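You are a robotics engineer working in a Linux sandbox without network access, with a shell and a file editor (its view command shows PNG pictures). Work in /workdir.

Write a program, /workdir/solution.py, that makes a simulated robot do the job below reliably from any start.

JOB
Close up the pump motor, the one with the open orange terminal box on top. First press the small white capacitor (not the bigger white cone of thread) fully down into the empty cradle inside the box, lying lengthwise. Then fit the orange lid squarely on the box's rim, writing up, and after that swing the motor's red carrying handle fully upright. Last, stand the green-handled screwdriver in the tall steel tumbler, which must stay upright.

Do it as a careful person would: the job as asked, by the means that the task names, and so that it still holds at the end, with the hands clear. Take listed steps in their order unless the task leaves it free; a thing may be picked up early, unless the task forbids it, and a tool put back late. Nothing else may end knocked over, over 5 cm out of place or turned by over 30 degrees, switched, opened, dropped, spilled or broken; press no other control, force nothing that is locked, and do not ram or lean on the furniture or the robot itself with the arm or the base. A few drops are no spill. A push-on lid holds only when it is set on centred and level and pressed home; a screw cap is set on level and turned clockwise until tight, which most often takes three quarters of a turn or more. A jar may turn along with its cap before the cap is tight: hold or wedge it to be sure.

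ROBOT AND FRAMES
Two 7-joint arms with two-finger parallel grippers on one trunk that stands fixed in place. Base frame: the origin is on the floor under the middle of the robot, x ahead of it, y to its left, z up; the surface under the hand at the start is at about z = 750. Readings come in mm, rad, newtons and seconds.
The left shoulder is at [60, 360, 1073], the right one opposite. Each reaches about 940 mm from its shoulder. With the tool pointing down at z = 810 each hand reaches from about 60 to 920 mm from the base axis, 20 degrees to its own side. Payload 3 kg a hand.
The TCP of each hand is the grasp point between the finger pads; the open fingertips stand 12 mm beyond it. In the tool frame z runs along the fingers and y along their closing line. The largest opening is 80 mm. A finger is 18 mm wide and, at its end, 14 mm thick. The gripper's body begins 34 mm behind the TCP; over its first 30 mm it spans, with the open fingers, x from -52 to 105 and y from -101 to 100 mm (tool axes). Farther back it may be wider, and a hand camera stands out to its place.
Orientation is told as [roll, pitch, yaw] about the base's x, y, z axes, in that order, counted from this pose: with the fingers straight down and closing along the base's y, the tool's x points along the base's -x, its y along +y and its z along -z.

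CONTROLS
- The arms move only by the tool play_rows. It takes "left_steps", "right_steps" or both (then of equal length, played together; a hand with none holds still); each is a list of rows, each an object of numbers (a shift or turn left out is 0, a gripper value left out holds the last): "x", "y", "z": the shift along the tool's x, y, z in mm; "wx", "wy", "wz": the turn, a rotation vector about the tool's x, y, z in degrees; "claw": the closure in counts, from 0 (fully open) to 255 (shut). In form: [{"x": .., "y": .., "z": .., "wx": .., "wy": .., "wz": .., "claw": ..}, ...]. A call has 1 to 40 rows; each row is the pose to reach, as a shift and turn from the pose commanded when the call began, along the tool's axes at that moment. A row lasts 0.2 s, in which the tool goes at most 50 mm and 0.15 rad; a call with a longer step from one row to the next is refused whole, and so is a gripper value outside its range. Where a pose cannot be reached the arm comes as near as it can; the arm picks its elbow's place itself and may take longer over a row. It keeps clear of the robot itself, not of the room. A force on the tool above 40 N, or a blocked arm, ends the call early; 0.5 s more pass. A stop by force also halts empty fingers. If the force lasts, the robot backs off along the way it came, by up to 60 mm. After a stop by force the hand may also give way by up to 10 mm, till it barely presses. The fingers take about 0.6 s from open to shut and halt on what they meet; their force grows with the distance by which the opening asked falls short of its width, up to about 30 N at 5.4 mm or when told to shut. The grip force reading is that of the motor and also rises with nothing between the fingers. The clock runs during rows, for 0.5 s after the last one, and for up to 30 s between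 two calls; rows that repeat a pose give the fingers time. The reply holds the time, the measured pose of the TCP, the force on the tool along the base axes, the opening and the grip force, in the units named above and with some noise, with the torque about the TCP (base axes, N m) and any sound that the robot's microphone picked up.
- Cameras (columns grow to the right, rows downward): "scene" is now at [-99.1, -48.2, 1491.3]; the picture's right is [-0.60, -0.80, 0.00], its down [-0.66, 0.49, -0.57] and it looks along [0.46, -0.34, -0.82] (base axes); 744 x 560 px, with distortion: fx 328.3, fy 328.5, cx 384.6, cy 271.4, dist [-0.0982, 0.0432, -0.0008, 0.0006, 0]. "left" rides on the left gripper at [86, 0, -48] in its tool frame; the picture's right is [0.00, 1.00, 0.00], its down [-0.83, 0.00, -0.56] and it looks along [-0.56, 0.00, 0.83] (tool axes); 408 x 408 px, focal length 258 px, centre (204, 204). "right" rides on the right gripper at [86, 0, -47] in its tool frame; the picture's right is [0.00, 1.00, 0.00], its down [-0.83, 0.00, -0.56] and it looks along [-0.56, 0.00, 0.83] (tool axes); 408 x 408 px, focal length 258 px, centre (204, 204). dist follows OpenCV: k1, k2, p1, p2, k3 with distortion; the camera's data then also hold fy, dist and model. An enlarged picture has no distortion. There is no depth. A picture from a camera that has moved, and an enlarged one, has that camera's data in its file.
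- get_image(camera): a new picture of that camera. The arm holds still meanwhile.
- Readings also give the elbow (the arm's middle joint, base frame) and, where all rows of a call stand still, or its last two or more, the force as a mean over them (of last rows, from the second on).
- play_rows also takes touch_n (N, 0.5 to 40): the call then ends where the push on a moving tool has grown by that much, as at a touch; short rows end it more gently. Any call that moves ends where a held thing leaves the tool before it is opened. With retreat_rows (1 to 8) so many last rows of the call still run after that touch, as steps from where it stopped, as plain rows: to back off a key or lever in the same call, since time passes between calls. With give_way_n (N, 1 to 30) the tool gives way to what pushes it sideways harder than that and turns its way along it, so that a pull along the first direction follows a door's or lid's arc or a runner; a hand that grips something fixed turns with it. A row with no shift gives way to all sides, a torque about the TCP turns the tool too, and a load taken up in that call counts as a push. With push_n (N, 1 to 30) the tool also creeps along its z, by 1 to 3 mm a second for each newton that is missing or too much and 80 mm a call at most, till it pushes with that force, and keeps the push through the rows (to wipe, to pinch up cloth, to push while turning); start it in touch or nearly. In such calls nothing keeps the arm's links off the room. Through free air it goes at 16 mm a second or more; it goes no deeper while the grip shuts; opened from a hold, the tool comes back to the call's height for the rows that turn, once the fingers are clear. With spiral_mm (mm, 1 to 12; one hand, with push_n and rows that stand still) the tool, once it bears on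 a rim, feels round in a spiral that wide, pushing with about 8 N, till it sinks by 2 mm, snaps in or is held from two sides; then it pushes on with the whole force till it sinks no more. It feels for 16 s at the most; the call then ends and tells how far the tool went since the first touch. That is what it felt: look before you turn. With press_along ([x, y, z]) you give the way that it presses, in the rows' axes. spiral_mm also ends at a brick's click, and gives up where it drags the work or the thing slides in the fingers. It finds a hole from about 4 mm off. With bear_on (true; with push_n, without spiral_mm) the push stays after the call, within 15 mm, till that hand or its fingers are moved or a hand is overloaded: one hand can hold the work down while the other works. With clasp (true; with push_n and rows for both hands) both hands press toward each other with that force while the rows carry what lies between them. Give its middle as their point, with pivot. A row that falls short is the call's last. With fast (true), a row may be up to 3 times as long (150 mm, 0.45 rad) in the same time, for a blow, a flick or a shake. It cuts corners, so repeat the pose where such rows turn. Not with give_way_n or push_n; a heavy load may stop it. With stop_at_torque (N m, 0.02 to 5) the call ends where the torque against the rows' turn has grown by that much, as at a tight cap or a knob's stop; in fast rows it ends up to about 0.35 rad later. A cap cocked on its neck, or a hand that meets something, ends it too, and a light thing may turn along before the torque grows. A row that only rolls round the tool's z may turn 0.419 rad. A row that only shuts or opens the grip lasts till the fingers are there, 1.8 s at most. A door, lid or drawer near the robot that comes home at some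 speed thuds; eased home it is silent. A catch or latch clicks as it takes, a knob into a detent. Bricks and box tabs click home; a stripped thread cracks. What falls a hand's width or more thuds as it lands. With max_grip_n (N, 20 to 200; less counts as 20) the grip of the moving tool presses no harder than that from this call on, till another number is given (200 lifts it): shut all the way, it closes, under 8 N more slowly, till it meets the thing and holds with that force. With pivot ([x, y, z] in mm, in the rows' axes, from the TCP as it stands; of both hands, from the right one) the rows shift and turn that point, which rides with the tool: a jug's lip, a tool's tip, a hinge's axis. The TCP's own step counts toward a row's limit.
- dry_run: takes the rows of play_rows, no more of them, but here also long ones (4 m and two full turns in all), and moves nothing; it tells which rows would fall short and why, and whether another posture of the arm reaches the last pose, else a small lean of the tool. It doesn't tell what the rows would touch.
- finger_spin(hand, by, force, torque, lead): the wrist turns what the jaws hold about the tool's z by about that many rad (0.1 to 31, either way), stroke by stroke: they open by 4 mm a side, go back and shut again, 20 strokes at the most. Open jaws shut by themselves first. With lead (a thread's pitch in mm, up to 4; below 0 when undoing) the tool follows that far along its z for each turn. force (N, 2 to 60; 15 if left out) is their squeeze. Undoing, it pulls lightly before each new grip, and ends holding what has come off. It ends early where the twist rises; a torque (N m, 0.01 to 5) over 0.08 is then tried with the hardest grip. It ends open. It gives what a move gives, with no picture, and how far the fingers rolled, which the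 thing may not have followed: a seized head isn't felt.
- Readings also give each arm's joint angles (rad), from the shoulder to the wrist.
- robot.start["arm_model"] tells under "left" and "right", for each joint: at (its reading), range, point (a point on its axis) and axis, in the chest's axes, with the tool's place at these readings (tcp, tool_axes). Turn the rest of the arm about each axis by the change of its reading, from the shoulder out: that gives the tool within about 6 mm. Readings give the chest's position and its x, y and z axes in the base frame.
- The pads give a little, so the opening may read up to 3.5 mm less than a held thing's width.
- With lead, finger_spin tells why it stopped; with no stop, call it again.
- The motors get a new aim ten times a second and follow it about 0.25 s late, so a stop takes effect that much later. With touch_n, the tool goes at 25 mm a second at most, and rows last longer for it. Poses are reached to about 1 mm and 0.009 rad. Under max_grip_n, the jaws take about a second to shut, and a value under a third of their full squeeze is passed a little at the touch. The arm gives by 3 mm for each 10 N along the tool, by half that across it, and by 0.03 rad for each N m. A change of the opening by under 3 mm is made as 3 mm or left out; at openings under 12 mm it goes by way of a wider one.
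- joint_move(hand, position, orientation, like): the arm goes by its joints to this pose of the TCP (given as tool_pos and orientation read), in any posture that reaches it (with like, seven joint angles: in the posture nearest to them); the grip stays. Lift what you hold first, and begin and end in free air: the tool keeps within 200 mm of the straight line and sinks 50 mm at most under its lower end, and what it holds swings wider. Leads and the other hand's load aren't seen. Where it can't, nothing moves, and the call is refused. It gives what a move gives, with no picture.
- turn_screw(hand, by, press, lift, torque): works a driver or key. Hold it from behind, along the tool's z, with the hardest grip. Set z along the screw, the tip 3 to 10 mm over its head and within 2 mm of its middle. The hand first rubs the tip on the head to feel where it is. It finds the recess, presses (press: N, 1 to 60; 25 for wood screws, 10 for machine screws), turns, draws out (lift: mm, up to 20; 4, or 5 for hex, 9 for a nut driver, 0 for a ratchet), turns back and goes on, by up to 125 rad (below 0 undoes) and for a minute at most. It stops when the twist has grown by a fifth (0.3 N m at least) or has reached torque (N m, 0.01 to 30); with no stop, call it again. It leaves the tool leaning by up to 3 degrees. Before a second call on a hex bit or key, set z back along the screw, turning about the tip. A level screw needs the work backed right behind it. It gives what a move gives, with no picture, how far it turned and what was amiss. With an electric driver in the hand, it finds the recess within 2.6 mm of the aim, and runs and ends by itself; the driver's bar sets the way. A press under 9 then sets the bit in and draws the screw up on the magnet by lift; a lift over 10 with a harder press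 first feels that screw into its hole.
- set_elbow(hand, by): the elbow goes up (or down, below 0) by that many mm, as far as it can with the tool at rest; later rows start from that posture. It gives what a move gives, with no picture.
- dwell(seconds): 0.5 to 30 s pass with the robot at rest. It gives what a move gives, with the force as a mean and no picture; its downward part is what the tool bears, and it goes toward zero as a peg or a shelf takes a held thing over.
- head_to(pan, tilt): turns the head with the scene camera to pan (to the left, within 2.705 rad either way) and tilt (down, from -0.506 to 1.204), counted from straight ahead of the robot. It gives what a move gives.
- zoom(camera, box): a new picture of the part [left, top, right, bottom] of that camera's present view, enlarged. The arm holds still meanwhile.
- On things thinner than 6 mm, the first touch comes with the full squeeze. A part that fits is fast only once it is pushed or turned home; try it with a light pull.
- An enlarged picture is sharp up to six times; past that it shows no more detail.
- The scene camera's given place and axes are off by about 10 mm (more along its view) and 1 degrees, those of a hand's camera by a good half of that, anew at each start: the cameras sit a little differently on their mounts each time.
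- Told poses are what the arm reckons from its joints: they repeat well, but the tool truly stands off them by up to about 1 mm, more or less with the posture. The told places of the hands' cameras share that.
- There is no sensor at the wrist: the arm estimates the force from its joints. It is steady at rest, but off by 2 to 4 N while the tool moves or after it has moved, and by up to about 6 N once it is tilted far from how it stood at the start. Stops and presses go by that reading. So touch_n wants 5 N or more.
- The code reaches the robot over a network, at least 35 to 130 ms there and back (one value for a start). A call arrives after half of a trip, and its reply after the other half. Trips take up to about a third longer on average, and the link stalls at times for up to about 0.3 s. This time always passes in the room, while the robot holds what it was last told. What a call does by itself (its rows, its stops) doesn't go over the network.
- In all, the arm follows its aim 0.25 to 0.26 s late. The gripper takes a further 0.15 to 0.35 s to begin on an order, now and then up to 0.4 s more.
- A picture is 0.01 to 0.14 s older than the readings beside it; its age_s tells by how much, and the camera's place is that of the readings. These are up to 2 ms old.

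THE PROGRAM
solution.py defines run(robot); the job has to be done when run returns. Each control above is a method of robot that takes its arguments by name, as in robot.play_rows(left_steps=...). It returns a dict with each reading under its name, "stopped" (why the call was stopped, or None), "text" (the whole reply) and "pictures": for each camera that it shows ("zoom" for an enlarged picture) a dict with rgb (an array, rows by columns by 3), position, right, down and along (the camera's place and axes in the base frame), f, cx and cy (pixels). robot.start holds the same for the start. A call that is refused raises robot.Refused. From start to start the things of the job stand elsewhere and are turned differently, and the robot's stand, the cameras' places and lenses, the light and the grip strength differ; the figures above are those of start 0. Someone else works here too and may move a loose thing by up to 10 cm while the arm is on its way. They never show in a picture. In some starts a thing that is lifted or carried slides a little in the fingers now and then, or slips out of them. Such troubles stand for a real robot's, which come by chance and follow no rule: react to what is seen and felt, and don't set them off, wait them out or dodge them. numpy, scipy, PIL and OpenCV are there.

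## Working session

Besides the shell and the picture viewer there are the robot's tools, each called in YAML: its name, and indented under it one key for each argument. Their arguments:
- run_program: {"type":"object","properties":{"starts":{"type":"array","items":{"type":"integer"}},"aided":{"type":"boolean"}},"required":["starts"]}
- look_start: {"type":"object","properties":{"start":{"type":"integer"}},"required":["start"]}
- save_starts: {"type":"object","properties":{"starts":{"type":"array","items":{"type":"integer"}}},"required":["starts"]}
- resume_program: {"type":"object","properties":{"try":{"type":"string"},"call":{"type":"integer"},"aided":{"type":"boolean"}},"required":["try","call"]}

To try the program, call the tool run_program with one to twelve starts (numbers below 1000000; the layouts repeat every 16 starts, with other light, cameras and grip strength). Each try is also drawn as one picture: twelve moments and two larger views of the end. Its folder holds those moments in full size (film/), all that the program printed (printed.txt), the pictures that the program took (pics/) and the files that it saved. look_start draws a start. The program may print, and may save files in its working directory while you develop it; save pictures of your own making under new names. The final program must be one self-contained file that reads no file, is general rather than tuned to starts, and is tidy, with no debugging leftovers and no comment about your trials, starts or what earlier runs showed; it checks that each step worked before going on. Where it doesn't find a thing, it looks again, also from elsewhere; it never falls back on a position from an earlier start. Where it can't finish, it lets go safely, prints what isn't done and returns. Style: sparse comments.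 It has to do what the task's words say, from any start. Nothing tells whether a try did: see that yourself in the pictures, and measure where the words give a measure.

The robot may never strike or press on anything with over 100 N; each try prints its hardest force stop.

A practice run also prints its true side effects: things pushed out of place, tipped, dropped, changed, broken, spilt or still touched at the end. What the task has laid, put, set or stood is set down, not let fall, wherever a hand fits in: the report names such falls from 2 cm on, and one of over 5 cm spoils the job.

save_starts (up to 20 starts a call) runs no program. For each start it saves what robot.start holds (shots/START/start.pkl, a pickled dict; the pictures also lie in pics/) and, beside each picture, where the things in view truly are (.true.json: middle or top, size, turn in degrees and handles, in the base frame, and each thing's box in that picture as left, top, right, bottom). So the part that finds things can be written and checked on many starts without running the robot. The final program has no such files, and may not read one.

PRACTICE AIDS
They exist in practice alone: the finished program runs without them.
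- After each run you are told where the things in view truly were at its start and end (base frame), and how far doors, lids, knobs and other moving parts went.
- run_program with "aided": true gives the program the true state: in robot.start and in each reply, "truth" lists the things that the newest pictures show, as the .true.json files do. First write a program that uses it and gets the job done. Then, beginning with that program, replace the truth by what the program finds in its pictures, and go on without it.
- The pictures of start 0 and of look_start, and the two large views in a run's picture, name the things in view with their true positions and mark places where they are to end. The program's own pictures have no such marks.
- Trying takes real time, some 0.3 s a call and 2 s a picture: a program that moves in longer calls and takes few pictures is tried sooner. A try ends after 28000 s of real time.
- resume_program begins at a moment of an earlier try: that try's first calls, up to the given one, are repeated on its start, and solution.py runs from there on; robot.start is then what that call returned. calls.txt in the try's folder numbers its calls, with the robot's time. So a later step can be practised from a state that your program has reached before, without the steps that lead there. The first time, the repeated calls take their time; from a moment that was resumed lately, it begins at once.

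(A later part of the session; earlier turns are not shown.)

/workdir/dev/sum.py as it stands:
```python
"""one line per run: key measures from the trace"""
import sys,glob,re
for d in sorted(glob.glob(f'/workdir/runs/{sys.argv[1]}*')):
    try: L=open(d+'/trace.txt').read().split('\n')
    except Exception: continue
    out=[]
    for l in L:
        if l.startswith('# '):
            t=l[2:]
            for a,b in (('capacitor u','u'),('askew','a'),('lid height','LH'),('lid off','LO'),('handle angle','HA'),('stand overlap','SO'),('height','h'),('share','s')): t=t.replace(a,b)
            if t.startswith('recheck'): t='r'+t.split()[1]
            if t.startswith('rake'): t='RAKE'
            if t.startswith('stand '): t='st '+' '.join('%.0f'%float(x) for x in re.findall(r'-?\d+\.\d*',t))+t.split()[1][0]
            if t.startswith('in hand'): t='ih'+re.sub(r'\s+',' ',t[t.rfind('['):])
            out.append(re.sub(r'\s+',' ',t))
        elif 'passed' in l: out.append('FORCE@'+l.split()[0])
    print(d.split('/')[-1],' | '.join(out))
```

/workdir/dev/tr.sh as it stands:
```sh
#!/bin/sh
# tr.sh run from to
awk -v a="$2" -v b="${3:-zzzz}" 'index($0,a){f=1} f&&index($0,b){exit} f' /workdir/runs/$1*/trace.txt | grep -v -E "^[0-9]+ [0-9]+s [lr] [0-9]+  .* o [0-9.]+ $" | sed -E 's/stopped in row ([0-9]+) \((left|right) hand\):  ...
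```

run_program:
  starts: [240,241,242,243,244,245,246,247,248,249,250,251]

```text
start 240: the program ran to its end; ended at 348 s after 193 calls; force stops 0; side effects: none; picture: runs/041_start240/film.png
truly, at the start (base frame, mm): new capacitor middle [585.0, -54.0, 766.0], turned -105.0 degrees; capacitor cradle top [415.0, -182.0, 869.0], turned -79.0 degrees; terminal box lid middle [385.0, -5.0, 763.0], turned -94.0 degrees; terminal box rim top [429.0, -179.0, 902.0], turned -79.0 degrees; carrying handle middle [486.0, -168.0, 862.0], turned to -110.0 degrees (shut -110.0, open 0.0); green screwdriver middle [750.0, -239.0, 760.0], turned -90.0 degrees; steel tumbler middle [383.0, -504.0, 807.0], turned 90.0 degrees; white thread cone middle [578.0, -397.0, 777.0], turned -69.0 degrees; motor fan middle [416.0, -110.0, 812.0], turned to 0.0 degrees (shut 0.0, open 360.0); teal wire middle [550.0, -387.0, 761.0]; thin wire offcut middle [484.0, -470.0, 757.0]; thin wire offcut middle [475.0, -471.0, 755.0]; rusty 12 mm nut middle [506.0, -459.0, 753.0], turned -21.0 degrees; long tie bolt middle [464.0, -468.0, 753.0], turned -126.0 degrees; teal wire middle [547.0, -354.0, 760.0]; black motor cable middle [495.0, -144.0, 809.0]
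truly, at the end (base frame, mm): capacitor cradle top [415.0, -182.0, 869.0], turned -79.0 degrees; terminal box lid middle [429.0, -179.0, 912.0], turned -79.0 degrees; terminal box rim top [429.0, -179.0, 902.0], turned -79.0 degrees; carrying handle middle [432.0, -178.0, 945.0], turned to -3.0 degrees (shut -110.0, open 0.0); green screwdriver middle [383.0, -513.0, 833.0], turned 111.0 degrees; steel tumbler middle [383.0, -504.0, 807.0], turned 90.0 degrees; 14 mm wrench socket middle [449.0, -693.0, 764.0], turned 129.0 degrees; steel gear middle [463.0, -653.0, 760.0], turned -90.0 degrees; round tin middle [475.0, -672.0, 766.0], turned -90.0 degrees; yellow screwdriver middle [488.0, -760.0, 762.0], turned 3.0 degrees; 17 mm wrench socket middle [493.0, -696.0, 766.0], turned 37.0 degrees; 12 mm wrench socket middle [509.0, -660.0, 769.0], turned -90.0 degrees; combination spanner middle [478.0, -504.0, 754.0], turned -107.0 degrees; thin wire offcut middle [475.0, -471.0, 755.0]; rewound stator middle [615.0, -655.0, 801.0], turned -90.0 degrees; long tie bolt middle [464.0, -468.0, 753.0], turned -126.0 degrees
truly, parts that move: carrying handle turns from -110 (shut) to 0 (open) degrees: -110 at the start, -110 to -1.4 on the way, -3 at the end; motor fan turns from 0 (shut) to 360 (open) degrees: 0 at the start, 0 to 0 on the way, -0 at the end; pliers handle turns from 0 (shut) to 30 (open) degrees: -0 at the start, -0 to -0 on the way, -0 at the end; cooler motor shaft turns from 0 (shut) to 360 (open) degrees: -0 at the start, -0 to -0 on the way, -0 at the end
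lacking -8.667856405737666

start 241: the program ran to its end; ended at 321 s after 185 calls; force stops 0; side effects: none; picture: runs/041_start241/film.png
truly, at the start (base frame, mm): new capacitor middle [616.0, 421.0, 766.0], turned -144.0 degrees; capacitor cradle top [515.0, 118.0, 869.0], turned -79.0 degrees; terminal box lid middle [510.0, 307.0, 763.0], turned -33.0 degrees; terminal box rim top [529.0, 121.0, 902.0], turned -79.0 degrees; carrying handle middle [586.0, 132.0, 862.0], turned to -110.0 degrees (shut -110.0, open 0.0); green screwdriver middle [850.0, 61.0, 760.0], turned -90.0 degrees; steel tumbler middle [486.0, -243.0, 808.0], turned 105.0 degrees; pump motor middle [533.0, 103.0, 826.0], turned -79.0 degrees; lid screw middle [524.0, -62.0, 753.0], turned -68.0 degrees; white thread cone middle [678.0, -97.0, 777.0], turned -69.0 degrees; lid screw middle [500.0, -55.0, 753.0], turned 2.0 degrees; pliers handle middle [602.0, -21.0, 756.0], turned to -0.0 degrees (shut 0.0, open 30.0); motor fan middle [516.0, 190.0, 812.0], turned to 0.0 degrees (shut 0.0, open 360.0); thick cotton string middle [499.0, -92.0, 752.0]; red pliers middle [622.0, -37.0, 756.0], turned -151.0 degrees; teal wire middle [650.0, -87.0, 761.0]
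truly, at the end (base frame, mm): capacitor cradle top [514.0, 118.0, 869.0], turned -80.0 degrees; terminal box lid middle [528.0, 119.0, 912.0], turned -80.0 degrees; terminal box rim top [528.0, 120.0, 902.0], turned -80.0 degrees; carrying handle middle [529.0, 120.0, 945.0], turned to -0.8 degrees (shut -110.0, open 0.0); green screwdriver middle [477.0, -240.0, 833.0], turned 14.0 degrees; steel tumbler middle [486.0, -242.0, 808.0], turned 105.0 degrees; brass impeller middle [485.0, 502.0, 757.0], turned -90.0 degrees; ceiling fan cover middle [561.0, 672.0, 771.0], turned -90.0 degrees
truly, parts that move: carrying handle turns from -110 (shut) to 0 (open) degrees: -110 at the start, -110 to 0 on the way, -0.8 at the end; pliers handle turns from 0 (shut) to 30 (open) degrees: -0 at the start, -0 to -0 on the way, -0 at the end; motor fan turns from 0 (shut) to 360 (open) degrees: 0 at the start, -0.1 to 0 on the way, -0.1 at the end
lacking -8.532813966611457

start 242: the program ran to its end; ended at 382 s after 213 calls; force stops 0; side effects: none; picture: runs/041_start242/film.png
truly, at the start (base frame, mm): new capacitor middle [700.0, 168.0, 766.0], turned -90.0 degrees; capacitor cradle top [515.0, 18.0, 869.0], turned -79.0 degrees; terminal box lid middle [496.0, 191.0, 763.0], turned -4.0 degrees; terminal box rim top [529.0, 21.0, 902.0], turned -79.0 degrees; carrying handle middle [586.0, 32.0, 862.0], turned to -110.0 degrees (shut -110.0, open 0.0); green screwdriver middle [850.0, -39.0, 760.0], turned -90.0 degrees; steel tumbler middle [511.0, -286.0, 807.0], turned -90.0 degrees; white thread cone middle [678.0, -197.0, 777.0], turned -69.0 degrees; thin wire offcut middle [584.0, -270.0, 757.0]; teal wire middle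 [650.0, -188.0, 761.0]; thin wire offcut middle [575.0, -271.0, 755.0]; long tie bolt middle [564.0, -268.0, 753.0], turned -126.0 degrees; rusty 12 mm nut middle [606.0, -259.0, 753.0], turned -21.0 degrees; teal wire middle [647.0, -154.0, 760.0]; lid screw middle [524.0, -162.0, 753.0], turned -68.0 degrees; red pliers middle [622.0, -137.0, 756.0], turned -151.0 degrees
truly, at the end (base frame, mm): capacitor cradle top [515.0, 18.0, 869.0], turned -79.0 degrees; terminal box lid middle [529.0, 20.0, 912.0], turned -79.0 degrees; terminal box rim top [529.0, 21.0, 902.0], turned -79.0 degrees; carrying handle middle [529.0, 21.0, 945.0], turned to -0.2 degrees (shut -110.0, open 0.0); green screwdriver middle [504.0, -294.0, 833.0], turned 30.0 degrees; steel tumbler middle [511.0, -286.0, 807.0], turned -90.0 degrees; yellow screwdriver middle [588.0, -560.0, 762.0], turned 3.0 degrees
truly, parts that move: carrying handle turns from -110 (shut) to 0 (open) degrees: -110 at the start, -110 to 0 on the way, -0.2 at the end; motor fan turns from 0 (shut) to 360 (open) degrees: 0 at the start, 0 to 0 on the way, -0 at the end; pliers handle turns from 0 (shut) to 30 (open) degrees: -0 at the start, -0 to -0 on the way, -0 at the end
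lacking -8.358312684934617

start 243: the program ran to its end; ended at 364 s after 207 calls; force stops 0; side effects: none; picture: runs/041_start243/film.png
truly, at the start (base frame, mm): new capacitor middle [568.0, 174.0, 766.0], turned 21.0 degrees; capacitor cradle top [465.0, -132.0, 869.0], turned -79.0 degrees; terminal box lid middle [482.0, 22.0, 763.0], turned 3.0 degrees; terminal box rim top [479.0, -129.0, 902.0], turned -79.0 degrees; carrying handle middle [536.0, -118.0, 862.0], turned to -110.0 degrees (shut -110.0, open 0.0); green screwdriver middle [800.0, -189.0, 760.0], turned -90.0 degrees; steel tumbler middle [461.0, -435.0, 807.0], turned -90.0 degrees; stepped coil former middle [663.0, 299.0, 817.0], turned -90.0 degrees; ring spanner middle [673.0, 141.0, 754.0], turned 65.0 degrees; shaft seal middle [606.0, 83.0, 753.0], turned -90.0 degrees; red sleeving packet middle [766.0, 137.0, 755.0]; insulating paper scrap middle [634.0, 238.0, 751.0], its own corners [[583.0, 257.0, 750.0], [589.0, 207.0, 750.0], [686.0, 220.0, 750.0], [680.0, 269.0, 750.0]], 100% lying open; white thread cone middle [628.0, -347.0, 777.0], turned -69.0 degrees; small blue screwdriver middle [743.0, 55.0, 754.0], turned 79.0 degrees; pump motor middle [483.0, -147.0, 826.0], turned -79.0 degrees; teal wire middle [600.0, -337.0, 761.0]
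truly, at the end (base frame, mm): capacitor cradle top [465.0, -132.0, 869.0], turned -79.0 degrees; terminal box lid middle [479.0, -129.0, 912.0], turned 101.0 degrees; terminal box rim top [479.0, -129.0, 902.0], turned -79.0 degrees; carrying handle middle [480.0, -129.0, 945.0], turned to -0.6 degrees (shut -110.0, open 0.0); green screwdriver middle [460.0, -446.0, 832.0], turned 110.0 degrees; steel tumbler middle [461.0, -435.0, 807.0], turned -90.0 degrees; 14 mm wrench socket middle [499.0, -643.0, 764.0], turned 129.0 degrees; yellow screwdriver middle [538.0, -710.0, 762.0], turned 3.0 degrees; steel gear middle [513.0, -603.0, 760.0], turned -90.0 degrees; round tin middle [525.0, -622.0, 766.0], turned -90.0 degrees; 17 mm wrench socket middle [543.0, -646.0, 766.0], turned 37.0 degrees; 12 mm wrench socket middle [559.0, -610.0, 769.0], turned -90.0 degrees
truly, parts that move: carrying handle turns from -110 (shut) to 0 (open) degrees: -110 at the start, -110 to 0 on the way, -0.6 at the end; pliers handle turns from 0 (shut) to 30 (open) degrees: -0 at the start, -0 to -0 on the way, -0 at the end; motor fan turns from 0 (shut) to 360 (open) degrees: 0 at the start, 0 to 0 on the way, -0 at the end; cooler motor shaft turns from 0 (shut) to 360 (open) degrees: -0 at the start, -0 to -0 on the way, -0 at the end
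lacking -9.208478079273277

start 244: the program ran to its end; ended at 354 s after 199 calls; force stops 0; side effects: none; picture: runs/041_start244/film.png
truly, at the start (base frame, mm): new capacitor middle [600.0, -32.0, 766.0], turned -90.0 degrees; capacitor cradle top [415.0, -182.0, 869.0], turned -79.0 degrees; terminal box lid middle [428.0, 7.0, 763.0], turned -91.0 degrees; terminal box rim top [429.0, -179.0, 902.0], turned -79.0 degrees; carrying handle middle [486.0, -168.0, 862.0], turned to -110.0 degrees (shut -110.0, open 0.0); green screwdriver middle [750.0, -239.0, 760.0], turned -90.0 degrees; steel tumbler middle [411.0, -485.0, 807.0], turned -90.0 degrees; motor fan middle [416.0, -110.0, 812.0], turned to 0.0 degrees (shut 0.0, open 360.0); black motor cable middle [495.0, -144.0, 809.0]; pump motor middle [433.0, -197.0, 826.0], turned -79.0 degrees; thin wire offcut middle [484.0, -470.0, 757.0]; long tie bolt middle [464.0, -468.0, 753.0], turned -126.0 degrees; combination spanner middle [478.0, -504.0, 754.0], turned -107.0 degrees; rusty 12 mm nut middle [506.0, -459.0, 753.0], turned -21.0 degrees; lid screw middle [528.0, -61.0, 753.0], turned 62.0 degrees; combination spanner middle [523.0, -516.0, 754.0], turned -98.0 degrees
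truly, at the end (base frame, mm): terminal box lid middle [429.0, -180.0, 912.0], turned -79.0 degrees; terminal box rim top [429.0, -179.0, 902.0], turned -79.0 degrees; carrying handle middle [429.0, -179.0, 945.0], turned to -0.0 degrees (shut -110.0, open 0.0); green screwdriver middle [416.0, -494.0, 833.0], turned 132.0 degrees; steel tumbler middle [411.0, -485.0, 807.0], turned -90.0 degrees; 14 mm wrench socket middle [449.0, -693.0, 764.0], turned 129.0 degrees; steel gear middle [463.0, -653.0, 760.0], turned -90.0 degrees; round tin middle [475.0, -672.0, 766.0], turned -90.0 degrees; yellow screwdriver middle [488.0, -760.0, 762.0], turned 3.0 degrees; 17 mm wrench socket middle [493.0, -696.0, 766.0], turned 37.0 degrees; 12 mm wrench socket middle [509.0, -660.0, 769.0], turned -90.0 degrees; combination spanner middle [478.0, -504.0, 754.0], turned -107.0 degrees; thin wire offcut middle [475.0, -471.0, 755.0]; rewound stator middle [615.0, -655.0, 801.0], turned -90.0 degrees; long tie bolt middle [464.0, -468.0, 753.0], turned -126.0 degrees; thin wire offcut middle [484.0, -470.0, 757.0]
truly, parts that move: carrying handle turns from -110 (shut) to 0 (open) degrees: -110 at the start, -110 to 0 on the way, -0 at the end; motor fan turns from 0 (shut) to 360 (open) degrees: 0 at the start, 0 to 0 on the way, -0 at the end; pliers handle turns from 0 (shut) to 30 (open) degrees: -0 at the start, -0 to -0 on the way, -0 at the end; cooler motor shaft turns from 0 (shut) to 360 (open) degrees: -0 at the start, -0 to -0 on the way, -0 at the end
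raise_handle: the handle does not stay upright
lacking -8.832636797035661

start 245: the program ran to its end; ended at 316 s after 175 calls; force stops 1, the hardest at 40 N; side effects: none; picture: runs/041_start245/film.png
truly, at the start (base frame, mm): new capacitor middle [700.0, 268.0, 766.0], turned -90.0 degrees; capacitor cradle top [515.0, 118.0, 869.0], turned -79.0 degrees; terminal box lid middle [510.0, 295.0, 763.0], turned 141.0 degrees; terminal box rim top [529.0, 121.0, 902.0], turned -79.0 degrees; carrying handle middle [586.0, 132.0, 862.0], turned to -110.0 degrees (shut -110.0, open 0.0); green screwdriver middle [850.0, 61.0, 760.0], turned -90.0 degrees; steel tumbler middle [511.0, -186.0, 807.0], turned -90.0 degrees; white thread cone middle [678.0, -97.0, 777.0], turned -69.0 degrees; motor fan middle [516.0, 190.0, 812.0], turned to 0.0 degrees (shut 0.0, open 360.0); teal wire middle [650.0, -88.0, 761.0]; teal wire middle [647.0, -54.0, 760.0]; red motor lead middle [704.0, 15.0, 776.0]; 13 mm steel nut middle [480.0, 395.0, 753.0], turned -90.0 degrees; red pliers middle [622.0, -37.0, 756.0], turned -151.0 degrees; casing bolt middle [496.0, 411.0, 753.0], turned 124.0 degrees; rusty casing bolt middle [514.0, 423.0, 753.0], turned 90.0 degrees
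truly, at the end (base frame, mm): capacitor cradle top [515.0, 118.0, 869.0], turned -79.0 degrees; terminal box lid middle [529.0, 120.0, 912.0], turned 101.0 degrees; terminal box rim top [529.0, 121.0, 902.0], turned -79.0 degrees; carrying handle middle [530.0, 121.0, 945.0], turned to -0.7 degrees (shut -110.0, open 0.0); green screwdriver middle [508.0, -176.0, 833.0], turned -96.0 degrees; steel tumbler middle [511.0, -186.0, 807.0], turned -90.0 degrees; brass impeller middle [485.0, 502.0, 757.0], turned -90.0 degrees; ceiling fan cover middle [561.0, 672.0, 771.0], turned -90.0 degrees
truly, parts that move: carrying handle turns from -110 (shut) to 0 (open) degrees: -110 at the start, -110 to 0 on the way, -0.7 at the end; motor fan turns from 0 (shut) to 360 (open) degrees: 0 at the start, 0 to 0 on the way, -0 at the end; pliers handle turns from 0 (shut) to 30 (open) degrees: -0 at the start, -0 to -0 on the way, -0 at the end
lacking -9.232813966611388

start 246: the program ran to its end; ended at 337 s after 188 calls; force stops 0; side effects: none; picture: runs/041_start246/film.png
truly, at the start (base frame, mm): new capacitor middle [700.0, 268.0, 766.0], turned -90.0 degrees; capacitor cradle top [515.0, 118.0, 869.0], turned -79.0 degrees; terminal box lid middle [537.0, 296.0, 763.0], turned 49.0 degrees; terminal box rim top [529.0, 121.0, 902.0], turned -79.0 degrees; carrying handle middle [586.0, 132.0, 862.0], turned to -110.0 degrees (shut -110.0, open 0.0); green screwdriver middle [850.0, 61.0, 760.0], turned -90.0 degrees; steel tumbler middle [511.0, -186.0, 807.0], turned -90.0 degrees; motor fan middle [516.0, 190.0, 812.0], turned to 0.0 degrees (shut 0.0, open 360.0); pump motor middle [533.0, 102.0, 826.0], turned -79.0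 degrees; black motor cable middle [595.0, 156.0, 809.0]; white thread cone middle [678.0, -97.0, 777.0], turned -69.0 degrees; 13 mm steel nut middle [480.0, 395.0, 753.0], turned -90.0 degrees; casing bolt middle [496.0, 411.0, 753.0], turned 124.0 degrees; teal wire middle [650.0, -88.0, 761.0]; rusty casing bolt middle [514.0, 423.0, 753.0], turned 90.0 degrees; teal wire middle [647.0, -54.0, 760.0]
truly, at the end (base frame, mm): capacitor cradle top [515.0, 118.0, 869.0], turned -79.0 degrees; terminal box lid middle [529.0, 120.0, 912.0], turned 101.0 degrees; terminal box rim top [529.0, 121.0, 902.0], turned -79.0 degrees; carrying handle middle [529.0, 121.0, 945.0], turned to -0.0 degrees (shut -110.0, open 0.0); green screwdriver middle [514.0, -172.0, 836.0], turned -110.0 degrees; steel tumbler middle [511.0, -186.0, 807.0], turned -90.0 degrees; brass impeller middle [485.0, 502.0, 757.0], turned -90.0 degrees; ceiling fan cover middle [561.0, 672.0, 771.0], turned -90.0 degrees
truly, parts that move: carrying handle turns from -110 (shut) to 0 (open) degrees: -110 at the start, -110 to 0 on the way, -0 at the end; motor fan turns from 0 (shut) to 360 (open) degrees: 0 at the start, 0 to 0 on the way, -0 at the end; pliers handle turns from 0 (shut) to 30 (open) degrees: -0 at the start, -0 to -0 on the way, -0 at the end
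lacking -9.332813966611411

start 247: the program ran to its end; ended at 383 s after 226 calls; force stops 0; side effects: none; picture: runs/041_start247/film.png
truly, at the start (base frame, mm): new capacitor middle [608.0, -53.0, 766.0], turned 87.0 degrees; capacitor cradle top [465.0, -182.0, 869.0], turned -79.0 degrees; terminal box lid middle [484.0, 4.0, 763.0], turned -173.0 degrees; terminal box rim top [479.0, -179.0, 902.0], turned -79.0 degrees; carrying handle middle [536.0, -168.0, 862.0], turned to -110.0 degrees (shut -110.0, open 0.0); green screwdriver middle [800.0, -239.0, 760.0], turned -90.0 degrees; steel tumbler middle [439.0, -560.0, 808.0], turned -169.0 degrees; white thread cone middle [628.0, -397.0, 777.0], turned -69.0 degrees; thin wire offcut middle [534.0, -470.0, 757.0]; thin wire offcut middle [525.0, -471.0, 755.0]; teal wire middle [600.0, -387.0, 761.0]; rusty 12 mm nut middle [556.0, -459.0, 753.0], turned -21.0 degrees; long tie bolt middle [514.0, -468.0, 753.0], turned -126.0 degrees; 18 mm steel washer middle [576.0, -470.0, 751.0], turned -90.0 degrees; combination spanner middle [528.0, -504.0, 754.0], turned -107.0 degrees; teal wire middle [597.0, -354.0, 760.0]
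truly, at the end (base frame, mm): capacitor cradle top [465.0, -182.0, 869.0], turned -79.0 degrees; terminal box lid middle [479.0, -179.0, 912.0], turned -79.0 degrees; terminal box rim top [479.0, -179.0, 902.0], turned -79.0 degrees; carrying handle middle [479.0, -179.0, 945.0], turned to -0.0 degrees (shut -110.0, open 0.0); green screwdriver middle [447.0, -563.0, 833.0], turned 142.0 degrees; steel tumbler middle [437.0, -559.0, 808.0], turned -168.0 degrees; 14 mm wrench socket middle [499.0, -693.0, 764.0], turned 129.0 degrees; steel gear middle [513.0, -653.0, 760.0], turned -90.0 degrees; yellow screwdriver middle [538.0, -760.0, 762.0], turned 3.0 degrees; round tin middle [525.0, -672.0, 766.0], turned -90.0 degrees; 17 mm wrench socket middle [543.0, -696.0, 766.0], turned 37.0 degrees; 12 mm wrench socket middle [559.0, -660.0, 769.0], turned -90.0 degrees
truly, parts that move: carrying handle turns from -110 (shut) to 0 (open) degrees: -110 at the start, -110 to 0 on the way, -0 at the end; motor fan turns from 0 (shut) to 360 (open) degrees: 0 at the start, 0 to 0 on the way, -0 at the end; pliers handle turns from 0 (shut) to 30 (open) degrees: -0 at the start, -0 to -0 on the way, -0 at the end; cooler motor shaft turns from 0 (shut) to 360 (open) degrees: -0 at the start, -0 to -0 on the way, 0 at the end
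stand_driver: it slipped out of the fingers
lacking -3.6084780792732545

start 248: the program ran to its end; ended at 375 s after 201 calls; force stops 0; side effects: none; picture: runs/041_start248/film.png
truly, at the start (base frame, mm): new capacitor middle [700.0, 68.0, 766.0], turned -90.0 degrees; capacitor cradle top [515.0, -82.0, 869.0], turned -79.0 degrees; terminal box lid middle [502.0, 69.0, 763.0], turned -176.0 degrees; terminal box rim top [529.0, -79.0, 902.0], turned -79.0 degrees; carrying handle middle [586.0, -68.0, 862.0], turned to -110.0 degrees (shut -110.0, open 0.0); green screwdriver middle [850.0, -139.0, 760.0], turned -90.0 degrees; steel tumbler middle [486.0, -416.0, 807.0], turned -84.0 degrees; shaft seal middle [656.0, 133.0, 753.0], turned -90.0 degrees; motor fan middle [516.0, -10.0, 812.0], turned to 0.0 degrees (shut 0.0, open 360.0); black motor cable middle [595.0, -44.0, 809.0]; stepped coil former middle [713.0, 349.0, 817.0], turned -90.0 degrees; ring spanner middle [723.0, 191.0, 754.0], turned 65.0 degrees; pump motor middle [533.0, -97.0, 826.0], turned -79.0 degrees; lid screw middle [639.0, 46.0, 753.0], turned -118.0 degrees; lid screw middle [628.0, 39.0, 753.0], turned 62.0 degrees; casing bolt middle [546.0, 252.0, 753.0], turned -34.0 degrees
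truly, at the end (base frame, mm): capacitor cradle top [515.0, -82.0, 869.0], turned -79.0 degrees; terminal box lid middle [529.0, -80.0, 912.0], turned 101.0 degrees; terminal box rim top [529.0, -79.0, 902.0], turned -79.0 degrees; carrying handle middle [530.0, -79.0, 945.0], turned to -0.8 degrees (shut -110.0, open 0.0); green screwdriver middle [497.0, -415.0, 834.0], turned 149.0 degrees; steel tumbler middle [486.0, -416.0, 807.0], turned -84.0 degrees; yellow screwdriver middle [588.0, -660.0, 762.0], turned 3.0 degrees; 14 mm wrench socket middle [549.0, -593.0, 764.0], turned 129.0 degrees
truly, parts that move: carrying handle turns from -110 (shut) to 0 (open) degrees: -110 at the start, -110 to 0 on the way, -0.8 at the end; motor fan turns from 0 (shut) to 360 (open) degrees: 0 at the start, 0 to 0 on the way, -0 at the end; pliers handle turns from 0 (shut) to 30 (open) degrees: -0 at the start, -0 to -0 on the way, -0 at the end; cooler motor shaft turns from 0 (shut) to 360 (open) degrees: -0 at the start, -0 to -0 on the way, 0 at the end
lacking -1.908478079273209

start 249: the program ran to its end; ended at 317 s after 173 calls; force stops 0; side effects: none; picture: runs/041_start249/film.png
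truly, at the start (base frame, mm): new capacitor middle [700.0, 268.0, 766.0], turned -90.0 degrees; capacitor cradle top [515.0, 118.0, 869.0], turned -79.0 degrees; terminal box lid middle [512.0, 309.0, 763.0], turned -83.0 degrees; terminal box rim top [529.0, 121.0, 902.0], turned -79.0 degrees; carrying handle middle [586.0, 132.0, 862.0], turned to -110.0 degrees (shut -110.0, open 0.0); green screwdriver middle [850.0, 61.0, 760.0], turned -90.0 degrees; steel tumbler middle [511.0, -186.0, 807.0], turned -90.0 degrees; motor fan middle [516.0, 190.0, 812.0], turned to 0.0 degrees (shut 0.0, open 360.0); black motor cable middle [595.0, 156.0, 809.0]; pump motor middle [533.0, 102.0, 826.0], turned -79.0 degrees; 13 mm steel nut middle [480.0, 395.0, 753.0], turned -90.0 degrees; casing bolt middle [496.0, 411.0, 753.0], turned 124.0 degrees; rusty casing bolt middle [514.0, 423.0, 753.0], turned 90.0 degrees; lid screw middle [628.0, 239.0, 753.0], turned 62.0 degrees; shaft seal middle [656.0, 333.0, 753.0], turned -90.0 degrees; lid screw middle [639.0, 246.0, 753.0], turned -118.0 degrees
truly, at the end (base frame, mm): capacitor cradle top [515.0, 118.0, 869.0], turned -79.0 degrees; terminal box lid middle [530.0, 120.0, 912.0], turned -79.0 degrees; terminal box rim top [529.0, 121.0, 902.0], turned -79.0 degrees; carrying handle middle [530.0, 121.0, 945.0], turned to -0.7 degrees (shut -110.0, open 0.0); green screwdriver middle [513.0, -176.0, 833.0], turned -119.0 degrees; steel tumbler middle [511.0, -186.0, 807.0], turned -90.0 degrees; brass impeller middle [485.0, 502.0, 757.0], turned -90.0 degrees; ceiling fan cover middle [561.0, 672.0, 771.0], turned -90.0 degrees
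truly, parts that move: carrying handle turns from -110 (shut) to 0 (open) degrees: -110 at the start, -110 to 0 on the way, -0.7 at the end; motor fan turns from 0 (shut) to 360 (open) degrees: 0 at the start, 0 to 0 on the way, -0 at the end; pliers handle turns from 0 (shut) to 30 (open) degrees: -0 at the start, -0 to -0 on the way, -0 at the end
lacking -8.45831268493464

start 250: the program ran to its end; ended at 317 s after 181 calls; force stops 0; side effects: none; picture: runs/041_start250/film.png
truly, at the start (base frame, mm): new capacitor middle [650.0, 18.0, 766.0], turned -90.0 degrees; capacitor cradle top [465.0, -132.0, 869.0], turned -79.0 degrees; terminal box lid middle [485.0, 49.0, 763.0], turned -92.0 degrees; terminal box rim top [479.0, -129.0, 902.0], turned -79.0 degrees; carrying handle middle [536.0, -118.0, 862.0], turned to -110.0 degrees (shut -110.0, open 0.0); green screwdriver middle [800.0, -189.0, 760.0], turned -90.0 degrees; steel tumbler middle [461.0, -435.0, 807.0], turned -90.0 degrees; lid screw middle [474.0, -312.0, 753.0], turned -68.0 degrees; thin wire offcut middle [534.0, -420.0, 757.0]; thick cotton string middle [449.0, -342.0, 752.0]; thin wire offcut middle [525.0, -421.0, 755.0]; long tie bolt middle [514.0, -418.0, 753.0], turned -126.0 degrees; shaft seal middle [606.0, 83.0, 753.0], turned -90.0 degrees; lid screw middle [450.0, -305.0, 753.0], turned 2.0 degrees; ring spanner middle [673.0, 141.0, 754.0], turned 65.0 degrees; white thread middle [417.0, -353.0, 751.0]
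truly, at the end (base frame, mm): capacitor cradle top [465.0, -132.0, 869.0], turned -79.0 degrees; terminal box lid middle [479.0, -130.0, 912.0], turned -79.0 degrees; terminal box rim top [479.0, -129.0, 902.0], turned -79.0 degrees; carrying handle middle [479.0, -129.0, 945.0], turned to -0.0 degrees (shut -110.0, open 0.0); green screwdriver middle [458.0, -445.0, 833.0], turned 111.0 degrees; steel tumbler middle [461.0, -435.0, 807.0], turned -90.0 degrees; 14 mm wrench socket middle [499.0, -643.0, 764.0], turned 129.0 degrees; yellow screwdriver middle [538.0, -710.0, 762.0], turned 3.0 degrees; steel gear middle [513.0, -603.0, 760.0], turned -90.0 degrees; round tin middle [525.0, -622.0, 766.0], turned -90.0 degrees; 17 mm wrench socket middle [543.0, -646.0, 766.0], turned 37.0 degrees; 12 mm wrench socket middle [559.0, -610.0, 769.0], turned -90.0 degrees
truly, parts that move: carrying handle turns from -110 (shut) to 0 (open) degrees: -110 at the start, -110 to 0 on the way, -0 at the end; motor fan turns from 0 (shut) to 360 (open) degrees: 0 at the start, 0 to 0 on the way, -0 at the end; pliers handle turns from 0 (shut) to 30 (open) degrees: -0 at the start, -0 to -0 on the way, -0 at the end; cooler motor shaft turns from 0 (shut) to 360 (open) degrees: -0 at the start, -0 to -0 on the way, -0 at the end
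lacking -8.508478079273232

start 251: the program ran to its end; ended at 458 s after 232 calls; force stops 0; side effects: none; picture: runs/041_start251/film.png
truly, at the start (base frame, mm): new capacitor middle [750.0, 18.0, 766.0], turned -90.0 degrees; capacitor cradle top [565.0, -132.0, 869.0], turned -79.0 degrees; terminal box lid middle [545.0, 28.0, 763.0], turned 14.0 degrees; terminal box rim top [579.0, -129.0, 902.0], turned -79.0 degrees; carrying handle middle [636.0, -118.0, 862.0], turned to -110.0 degrees (shut -110.0, open 0.0); green screwdriver middle [900.0, -189.0, 760.0], turned -90.0 degrees; steel tumbler middle [535.0, -405.0, 807.0], turned 9.0 degrees; pump motor middle [583.0, -148.0, 826.0], turned -79.0 degrees; motor fan middle [566.0, -60.0, 812.0], turned to 0.0 degrees (shut 0.0, open 360.0); lid screw middle [550.0, -305.0, 753.0], turned 2.0 degrees; white thread middle [516.0, -353.0, 751.0]; thick cotton string middle [549.0, -342.0, 752.0]; lid screw middle [574.0, -312.0, 753.0], turned -68.0 degrees; 13 mm steel nut middle [530.0, 145.0, 753.0], turned -90.0 degrees; pliers handle middle [652.0, -271.0, 756.0], turned to -0.0 degrees (shut 0.0, open 30.0); casing bolt middle [546.0, 161.0, 753.0], turned 124.0 degrees
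truly, at the end (base frame, mm): capacitor cradle top [565.0, -132.0, 869.0], turned -79.0 degrees; terminal box lid middle [579.0, -130.0, 912.0], turned 101.0 degrees; terminal box rim top [579.0, -129.0, 902.0], turned -79.0 degrees; carrying handle middle [636.0, -118.0, 862.0], turned to -110.0 degrees (shut -110.0, open 0.0); green screwdriver middle [829.0, -130.0, 763.0], turned -74.0 degrees; steel tumbler middle [535.0, -405.0, 807.0], turned 9.0 degrees
truly, parts that move: carrying handle turns from -110 (shut) to 0 (open) degrees: -110 at the start, -110 to -110 on the way, -110 at the end; motor fan turns from 0 (shut) to 360 (open) degrees: 0 at the start, 0 to 0.1 on the way, 0.1 at the end; pliers handle turns from 0 (shut) to 30 (open) degrees: -0 at the start, -0 to -0 on the way, -0 at the end; cooler motor shaft turns from 0 (shut) to 360 (open) degrees: -0 at the start, -0 to -0 on the way, -0 at the end
raise_handle: something is in the way of the hand
raise_handle: something is in the way of the hand
raise_handle: something is in the way of the hand
raise_handle: something is in the way of the hand
Not done: the handle, the screwdriver
```

```bash
cd /workdir; python dev/sum.py 041 | sed -E 's/^(041_start[0-9]+) .*LO \[[^]]*\] a [-0-9.]+ \| /\1 /' | cut -c1-200; echo; dev/tr.sh 041_start251 "> raise_handle" | head -40; dev/tr.sh 041_start244 "> raise_handle" "stand_driver" | head -60
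```

```text
041_start240 HA 107.0 | HA 73.0 | HA 3.0 | r0.93 | ih[-5.8 -4.8 2.6] s 0.73 | st 0 -0 -7T | ih[-0.2 0.5 0.1] s 0.73 | st -0 0 -7T | lacking -8.667856405737666 | SO 0.86 | calls 193 time 348
041_start241 HA 109.0 | HA 72.0 | HA 0.0 | r0.88 | ih[1.8 0.3 3.1] s 0.66 | st 0 -1 -1T | lacking -8.532813966611457 | SO 0.83 | calls 185 time 321
041_start242 r0.72 | RAKE | HA 110.0 | HA 0.0 | r0.77 | ih[-2.1 2. 1.1] s 0.66 | st 0 -0 -1T | lacking -8.358312684934617 | SO 0.86 | calls 213 time 382
041_start243 HA 112.0 | HA 71.0 | HA 0.0 | r0.94 | ih[3.1 3.9 2.4] s 0.74 | st 1 -0 -1T | lacking -9.208478079273277 | SO 0.85 | calls 207 time 364
041_start244 HA 111.0 | HA 71.0 | HA 4.0 | raise_handle: the handle does not stay upright | HA 0.0 | r0.92 | ih[-0.8 2.5 5.1] s 0.73 | ih[-0.6 -0.3 0.1] s 0.79 | st 0 -0 -4T | lacking -8.8326367970356
041_start245 HA 108.0 | HA 1.0 | r0.92 | ih[-1. 2.4 4.4] s 0.68 | st 1 -0 -3T | lacking -9.232813966611388 | SO 0.87 | calls 175 time 316
041_start246 HA 109.0 | HA 69.0 | HA 0.0 | r0.86 | ih[-0.2 2.2 2.4] s 0.75 | st 0 -0 -3T | lacking -9.332813966611411 | SO 0.87 | calls 188 time 336
041_start247 HA 111.0 | HA 71.0 | HA 0.0 | r0.90 | stand_driver: it slipped out of the fingers | SO 0.00 | r0.91 | ih[ 2. -1.6 -0.2] s 0.79 | st 1 0 0T | lacking -3.6084780792732545 | SO 0.81 | calls 
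041_start248 r0.80 | RAKE | r0.90 | HA 110.0 | HA 1.0 | ih[-0.8 -0. -2.4] s 0.87 | st -0 -1 -4T | lacking -1.908478079273209 | SO 0.85 | calls 201 time 375
041_start249 HA 110.0 | HA 1.0 | r0.78 | ih[ 1.5 3.4 -2.9] s 0.70 | st 0 -1 -4T | lacking -8.45831268493464 | SO 0.85 | calls 173 time 317
041_start250 HA 110.0 | HA 72.0 | HA 0.0 | r0.90 | ih[2.5 0.1 2.3] s 0.78 | st -0 -0 -2T | lacking -8.508478079273232 | SO 0.82 | calls 181 time 317
041_start251 r0.76 | RAKE | r0.72 | RAKE | r0.76 | HA 109.0 | raise_handle: something is in the way of the hand | HA 109.0 | raise_handle: something is in the way of the hand | HA 110.0 | raise_handle

> raise_handle
# handle angle 109.0
> swing_handle
choose left cost 4.3 gap 7 links 113 slack 11 yaw -65 [-0.54 -0.61 -0.58] [656.3,-109.6,859.6] cpu 0.2
186 330s l 5 {'touch_n': 6} [665.2,-100.1,868.8] F [1.4,0,0.2] o 26.4 STOP4 
# raise_handle: something is in the way of the hand
> withdraw
188 334s l 9 {'touch_n': 15} [688.6,-72.3,894.2] F [0.7,-0.2,0.1] o 36.4 
> raise_handle
# handle angle 109.0
> swing_handle
choose left cost 64.3 gap 7 links 113 slack 11 yaw -65 [-0.54 -0.61 -0.58] [656.3,-109.6,859.6] cpu 0.2
198 362s l 5 {'touch_n': 6} [665.4,-99.7,869.1] F [0.4,0.2,-0.6] o 27.2 STOP4 
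# raise_handle: something is in the way of the hand
> withdraw
200 366s l 9 {'touch_n': 15} [689.3,-71.8,894.4] F [0.8,-0.3,-0.5] o 37.2 
> raise_handle
# handle angle 110.0
> swing_handle
choose left cost 64.3 gap 7 links 113 slack 11 yaw -65 [-0.54 -0.61 -0.58] [656.3,-109.6,859.6] cpu 0.2
210 394s l 5 {'touch_n': 6} [664.8,-99.2,868.9] F [0.9,-0.8,0.6] o 27.2 STOP4 
# raise_handle: something is in the way of the hand
> withdraw
212 398s l 9 {'touch_n': 15} [688.9,-72.4,895.6] F [0,-0.4,-1.3] o 37.2 
> raise_handle
# handle angle 110.0
> swing_handle
choose left cost 64.3 gap 7 links 113 slack 11 yaw -65 [-0.54 -0.61 -0.58] [656.3,-109.6,859.6] cpu 0.2
222 426s l 5 {'touch_n': 6} [665.4,-100,869.2] F [0.8,-0.3,0.9] o 27.2 STOP4 
# raise_handle: something is in the way of the hand
> withdraw
224 430s l 10 {'touch_n': 15} [689.1,-72.5,895.2] F [-0.8,-0.7,-0.6] o 37.2 
# Not done: the handle,the screwdriver
> withdraw
227 445s r 13 {'touch_n': 10} [804.9,-76.3,817.4] F [0,0.3,-1.3] o 22.0 
228 448s r 11 {'touch_n': 10} [805.5,-75.7,771.6] F [2.5,0.2,0.6] o 21.6 STOP11 
230 452s r 10 {'touch_n': 15} [798.4,-77.4,815.8] F [2.7,-0.4,0.3] o 32.0 
# calls 232 time 458
> raise_handle
# handle angle 111.0
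> swing_handle
choose right cost 0.0 gap 14 links 127 slack 129 yaw -79 [-0.77 -0.15 -0.62] [510.4,-193.6,857.5] cpu 0.1
120 208s r 5 {'touch_n': 6} [510.8,-194.3,858] F [3.8,0.9,0.9] o 27.4 
122 212s r 26 {'touch_n': 18} [511.7,-193.7,912.4] F [0,-2.7,4.8] o 16.0 STOP13 
# handle angle 71.0
> swing_handle
choose left cost 0.0 gap 16 links 166 slack 31 yaw -79 [-0.66 -0.13 -0.74] [504.6,-163.1,911.3] cpu 0.0
132 233s l 5 {'touch_n': 6} [505.1,-163.2,911.1] F [1.4,-0.7,1.6] o 36.9 
134 239s l 18 {'touch_n': 18} [439.5,-175.7,963.5] F [6.8,-0.6,-6.8] o 14.8 
135 242s l 11 {'touch_n': 9} [430.4,-177.5,964.2] F [3,2.5,-3.8] o 14.8 STOP11 
# handle angle 4.0
> swing_handle
choose left cost 0.0 gap 30 links 185 slack 127 yaw -79 [ 0.11  0.02 -0.99] [438.5,-202.5,965.8] cpu 0.0
144 254s l 5 {'touch_n': 6} [437.5,-202.8,965.6] F [0.4,1,2.9] o 39.5 
146 257s l 2 {'touch_n': 18} [441,-202.1,965.6] F [-4.1,-1.6,1.1] o 14.4 
147 259s l 8 {'touch_n': 9} [432.7,-203.7,965.9] F [1.8,0.6,-1.9] o 14.4 STOP8 
# raise_handle: the handle does not stay upright
> withdraw
> raise_handle
# handle angle 0.0
```

```bash
cd /workdir; cat dev/trace.py | head -70; grep -E "^(11[7-9]|12[0-3]) " runs/041_start244/trace.txt | cut -c1-250; grep -h "touch_n': 18" runs/04[01]*/trace.txt | cut -c1-130 | sed 's/stopped in row/STOP/' | head -40
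```

```text
# ---- development tracing
_NAMES={'new capacitor':'cap','terminal box lid':'lid','green screwdriver':'sd','steel tumbler':'tum','terminal box rim':'box'}
_log=open('trace.txt','w'); _G={}; _jl=open('joints.txt','w'); _n=[0]; _J=[None]
def L(*a):
    print(*a,file=_log); _log.flush()
def _f(v): return np.round(np.asarray(v,float),1).tolist()
class Proxy:
    def __init__(s,r): s._r=r; s.start=r.start; s.Refused=r.Refused; s.n=0
    def __getattr__(s,name):
        f=getattr(s._r,name)
        def g(**k):
            r=f(**k); s.n+=1; s.last=r; job=_J[0]; ch=[]
            for t in r.get('truth') or []:
                if t['name'] in('carrying handle','motor fan'): key,v=t['name'].split()[1],[t['now']]
                elif t['name'] in _NAMES: key,v=_NAMES[t['name']],list(t.get('centre') or t['top'])+[t.get('yaw',0),t.get('tilt',0)]
                else: continue
                if key in _G and np.abs(np.array(v)-_G[key]).max()>1.5:
                    a=job and job.active
                    if a and a.load and len(v)>1 and name=='play_rows':
                        p=np.array(r[a.side+'_tool_pos']); R=Rotation.from_euler('xyz',r[a.side+'_orientation']).as_matrix()@DOWN
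                        ch.append(f'{key} {v} inhand {_f((np.array(v[:3])-p)@R)}')
                    else: ch.append(f'{key} {v}')
                _G[key]=np.array(v,float)
            snd=[w for w in ('click','thud','crack','clatter','snap') if w in r.get('text','').lower()]
            if name=='play_rows':
                side='left' if 'left_steps' in k else 'right'
                _print(s.n,side,*r[side+'_joint angles'],*r[side+'_tool_pos'],*r[side+'_orientation'],file=_jl)
                L(s.n,'%.0fs'%r['time'],side[0],len(k[side+'_steps']),{a:b for a,b in k.items() if 'steps' not in a} or '',_f(r[side+'_tool_pos']),'F',_f(r[side+'_force']),'o',r[side+'_opening'],(r['stopped'] or '')[:60],*snd,*ch)
            elif name=='joint_move': L(s.n,name,k['hand'],r[k['hand']+'_joint angles'],r['stopped'] or '')
            elif ch or snd: L(s.n,name,*snd,*ch)
            return r
        return g
_P=Picture.__init__
def _pinit(self,data,tool_axes=None,mount=None):
    _P(self,data,tool_axes,mount); j=_J[0]; import sys as _s
    fr=_s._getframe(1); who=fr.f_code.co_name
    if who=='snap': who=fr.f_back.f_code.co_name
    nm=f'p{j.robot.n:03d}_{who}'; a=j.active; m=j.motor
    pickle.dump(dict(data=data,R=tool_axes,mount=mount,truth=j.robot.last.get('truth'),pose=a and a.pose[0],motor=m and (m.centre,m.yaw)),open(nm+'.pkl','wb'))
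Picture.__init__=_pinit
def _wrap(cls,name,show=None):
    f=getattr(cls,name)
    def g(self,*a,**k):
        L('>',name,*[x.name for x in a if isinstance(x,Kind)]); t0=time.process_time(); r=f(self,*a,**k)
        if show: L('<',name,show(self,r),'cpu %.1f'%(time.process_time()-t0))
        return r
    g.__name__=name; setattr(cls,name,g)
_wrap(Job,'find',lambda s,r:(_f(r[0].centre),round(float(r[0].yaw),1),len(r[1])))
_wrap(Job,'survey',lambda s,r:(_f(s.motor.centre),round(s.motor.yaw,1),[_f(a.mount) for a in s.arms]))
_wrap(Job,'sight_tumbler',lambda s,r:_f(r.centre))
_wrap(Job,'sight_box',lambda s,r:(_f(s.motor.centre),round(s.motor.yaw,1)))
for _k in [k for k in dir(Job) if k.split('_')[0] in('take','lay','seat','twist','raise','rake','stand','withdraw','ready','swing','lower','turn')]: _wrap(Job,_k)
_choose=choose
def choose(options,cloud,least=3):
    t0=time.process_time(); o=_choose(options,cloud,least)
    if o is None: L('choose None','cpu %.1f'%(time.process_time()-t0))
    else:
        p,R=o['legs'][0][1]; L('choose',o['arm'].side,'cost %.1f gap %.0f links %.0f slack %.0f yaw %.0f'%(o['cost'],hand_gap(o,cloud,-99),link_gap(o,cKDTree(cloud)),o['arm'].slack(p,R),swing_twist(R)[1]),np.round(R[:,2],2),_f(p),'cpu %.1f'%(time.process_time()-t0))
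    return o
_I=Job.__init__
def _jinit(self,robot): _J[0]=self; _I(self,robot)
Job.__init__=_jinit
_run=run
_print=print
def print(*a,**k):
    if 'file' in k or not str(a[0]).startswith(('recheck','in hand','capacitor u','height','lid off','lid height','handle angle','rake','stand ','calls')) and a[0]!='stand': _print(*a,**k)
    if 'file' not in k: L('#',*a)
def run(robot):
    p=Proxy(robot); _run(p); print('calls',p.n,'time %.0f'%p.last.get('time',0)); _jl.close()
118 205s r 16  [553.6, -185.0, 891.4] F [-0.5, -0.1, 1.0] o 27.4 
119 206s r 1  [527.7, -190.6, 871.3] F [2.6, 2.0, 1.7] o 27.4 
120 208s r 5 {'touch_n': 6} [510.8, -194.3, 858.0] F [3.8, 0.9, 0.9] o 27.4 
121 209s r 1  [510.1, -194.1, 859.1] F [0.5, 0.9, 5.1] o 14.8 
122 212s r 26 {'touch_n': 18} [511.7, -193.7, 912.4] F [0.0, -2.7, 4.8] o 16.0 stopped in row 13 (right hand): the force on the tool change
123 214s r 1  [511.7, -192.5, 911.4] F [0.5, 0.0, 3.0] o 30.0 
125 223s r 26 {'touch_n': 18} [495.9, -158.4, 968.2] F [2.6, -1.7, 3.2] o 15.5 
126 218s l 26 {'touch_n': 18} [545.2, 93.9, 965.9] F [-0.5, -1.5, 0.7] o 14.8 
138 240s r 26 {'touch_n': 18} [445.3, -207.0, 962.3] F [1.3, -1.4, -7.7] o 13.9 
144 245s l 26 {'touch_n': 18} [545.3, -0.9, 969.2] F [2.7, -1.1, 7.5] o 13.9 
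125 224s r 26 {'touch_n': 18} [444.2, -208.0, 962.4] F [-1.7, 5.2, -10.3] o 13.8 
122 202s l 26 {'touch_n': 18} [543.7, 92.4, 966.6] F [-0.5, 1.8, 0.0] o 14.9 
188 330s l 26 {'touch_n': 18} [544.4, -1.6, 969.3] F [0.2, 1.6, 4.7] o 14.0 
136 235s r 26 {'touch_n': 18} [495.2, -157.1, 963.8] F [6.0, 0.8, -6.9] o 14.8 
151 255s r 26 {'touch_n': 18} [445.9, -207.6, 965.4] F [0.2, -1.6, -1.3] o 13.7 
149 266s l 26 {'touch_n': 18} [544.1, 92.4, 966.5] F [0.5, -0.2, 3.2] o 14.8 
129 247s r 26 {'touch_n': 18} [493.2, -202.9, 969.7] F [2.3, 0.7, 8.3] o 14.7 
192 323s r 13 {'touch_n': 18} [663.7, -146.8, 894.1] F [3.8, -2.0, -6.7] o 15.6 
220 383s l 20 {'touch_n': 18} [645.5, -140.2, 936.3] F [4.2, 0.1, -5.6] o 16.5 STOP 12 (left hand): the force on the too
232 409s l 13 {'touch_n': 18} [593.6, -156.7, 967.2] F [0.3, 1.9, 2.3] o 14.7 
124 211s r 26 {'touch_n': 18} [509.0, -194.8, 905.6] F [-2.2, -0.9, 3.6] o 16.0 STOP 12 (right hand): the force on the t
137 238s l 18 {'touch_n': 18} [438.0, -177.2, 963.1] F [6.5, 0.8, -6.5] o 14.8 
123 200s l 26 {'touch_n': 18} [608.6, 103.8, 907.2] F [1.1, -1.0, 1.7] o 16.0 STOP 13 (left hand): the force on the tool
134 221s l 18 {'touch_n': 18} [544.5, 97.4, 963.5] F [6.3, 0.8, -5.7] o 14.6 
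160 274s l 37 {'touch_n': 18} [544.1, -6.8, 971.7] F [0.9, -2.3, 8.2] o 14.0 
147 254s r 26 {'touch_n': 18} [562.2, -144.4, 911.7] F [-2.5, 0.8, 2.2] o 16.1 STOP 13 (right hand): the force on the to
158 274s r 18 {'touch_n': 18} [495.8, -152.8, 969.5] F [0.4, -4.5, 7.7] o 14.6 
122 212s r 26 {'touch_n': 18} [511.7, -193.7, 912.4] F [0.0, -2.7, 4.8] o 16.0 STOP 13 (right hand): the force on the to
134 239s l 18 {'touch_n': 18} [439.5, -175.7, 963.5] F [6.8, -0.6, -6.8] o 14.8 
146 257s l 2 {'touch_n': 18} [441.0, -202.1, 965.6] F [-4.1, -1.6, 1.1] o 14.4 
124 217s l 26 {'touch_n': 18} [545.5, 92.3, 969.6] F [3.2, -1.7, 7.2] o 14.6 
126 218s l 26 {'touch_n': 18} [611.0, 104.4, 915.9] F [-0.5, -0.9, 4.8] o 15.9 STOP 14 (left hand): the force on the too
137 237s l 17 {'touch_n': 18} [543.6, 96.0, 965.7] F [-0.9, -3.4, 1.0] o 14.5 
140 245s r 26 {'touch_n': 18} [561.8, -193.7, 911.1] F [0.0, 1.3, 3.9] o 16.1 STOP 12 (right hand): the force on the too
151 266s r 18 {'touch_n': 18} [491.7, -202.5, 965.0] F [0.1, -0.2, -0.1] o 14.6 
165 298s l 38 {'touch_n': 18} [542.8, -104.3, 968.5] F [0.1, -2.6, 0.9] o 14.7 
124 221s l 26 {'touch_n': 18} [545.6, 93.2, 969.8] F [1.6, 2.4, 10.2] o 14.7 
121 207s r 26 {'touch_n': 18} [562.0, -144.8, 911.8] F [-1.9, -2.0, 4.5] o 16.1 STOP 13 (right hand): the force on the t
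132 227s r 18 {'touch_n': 18} [493.5, -153.4, 965.3] F [-1.5, -2.2, -0.9] o 14.7 
```

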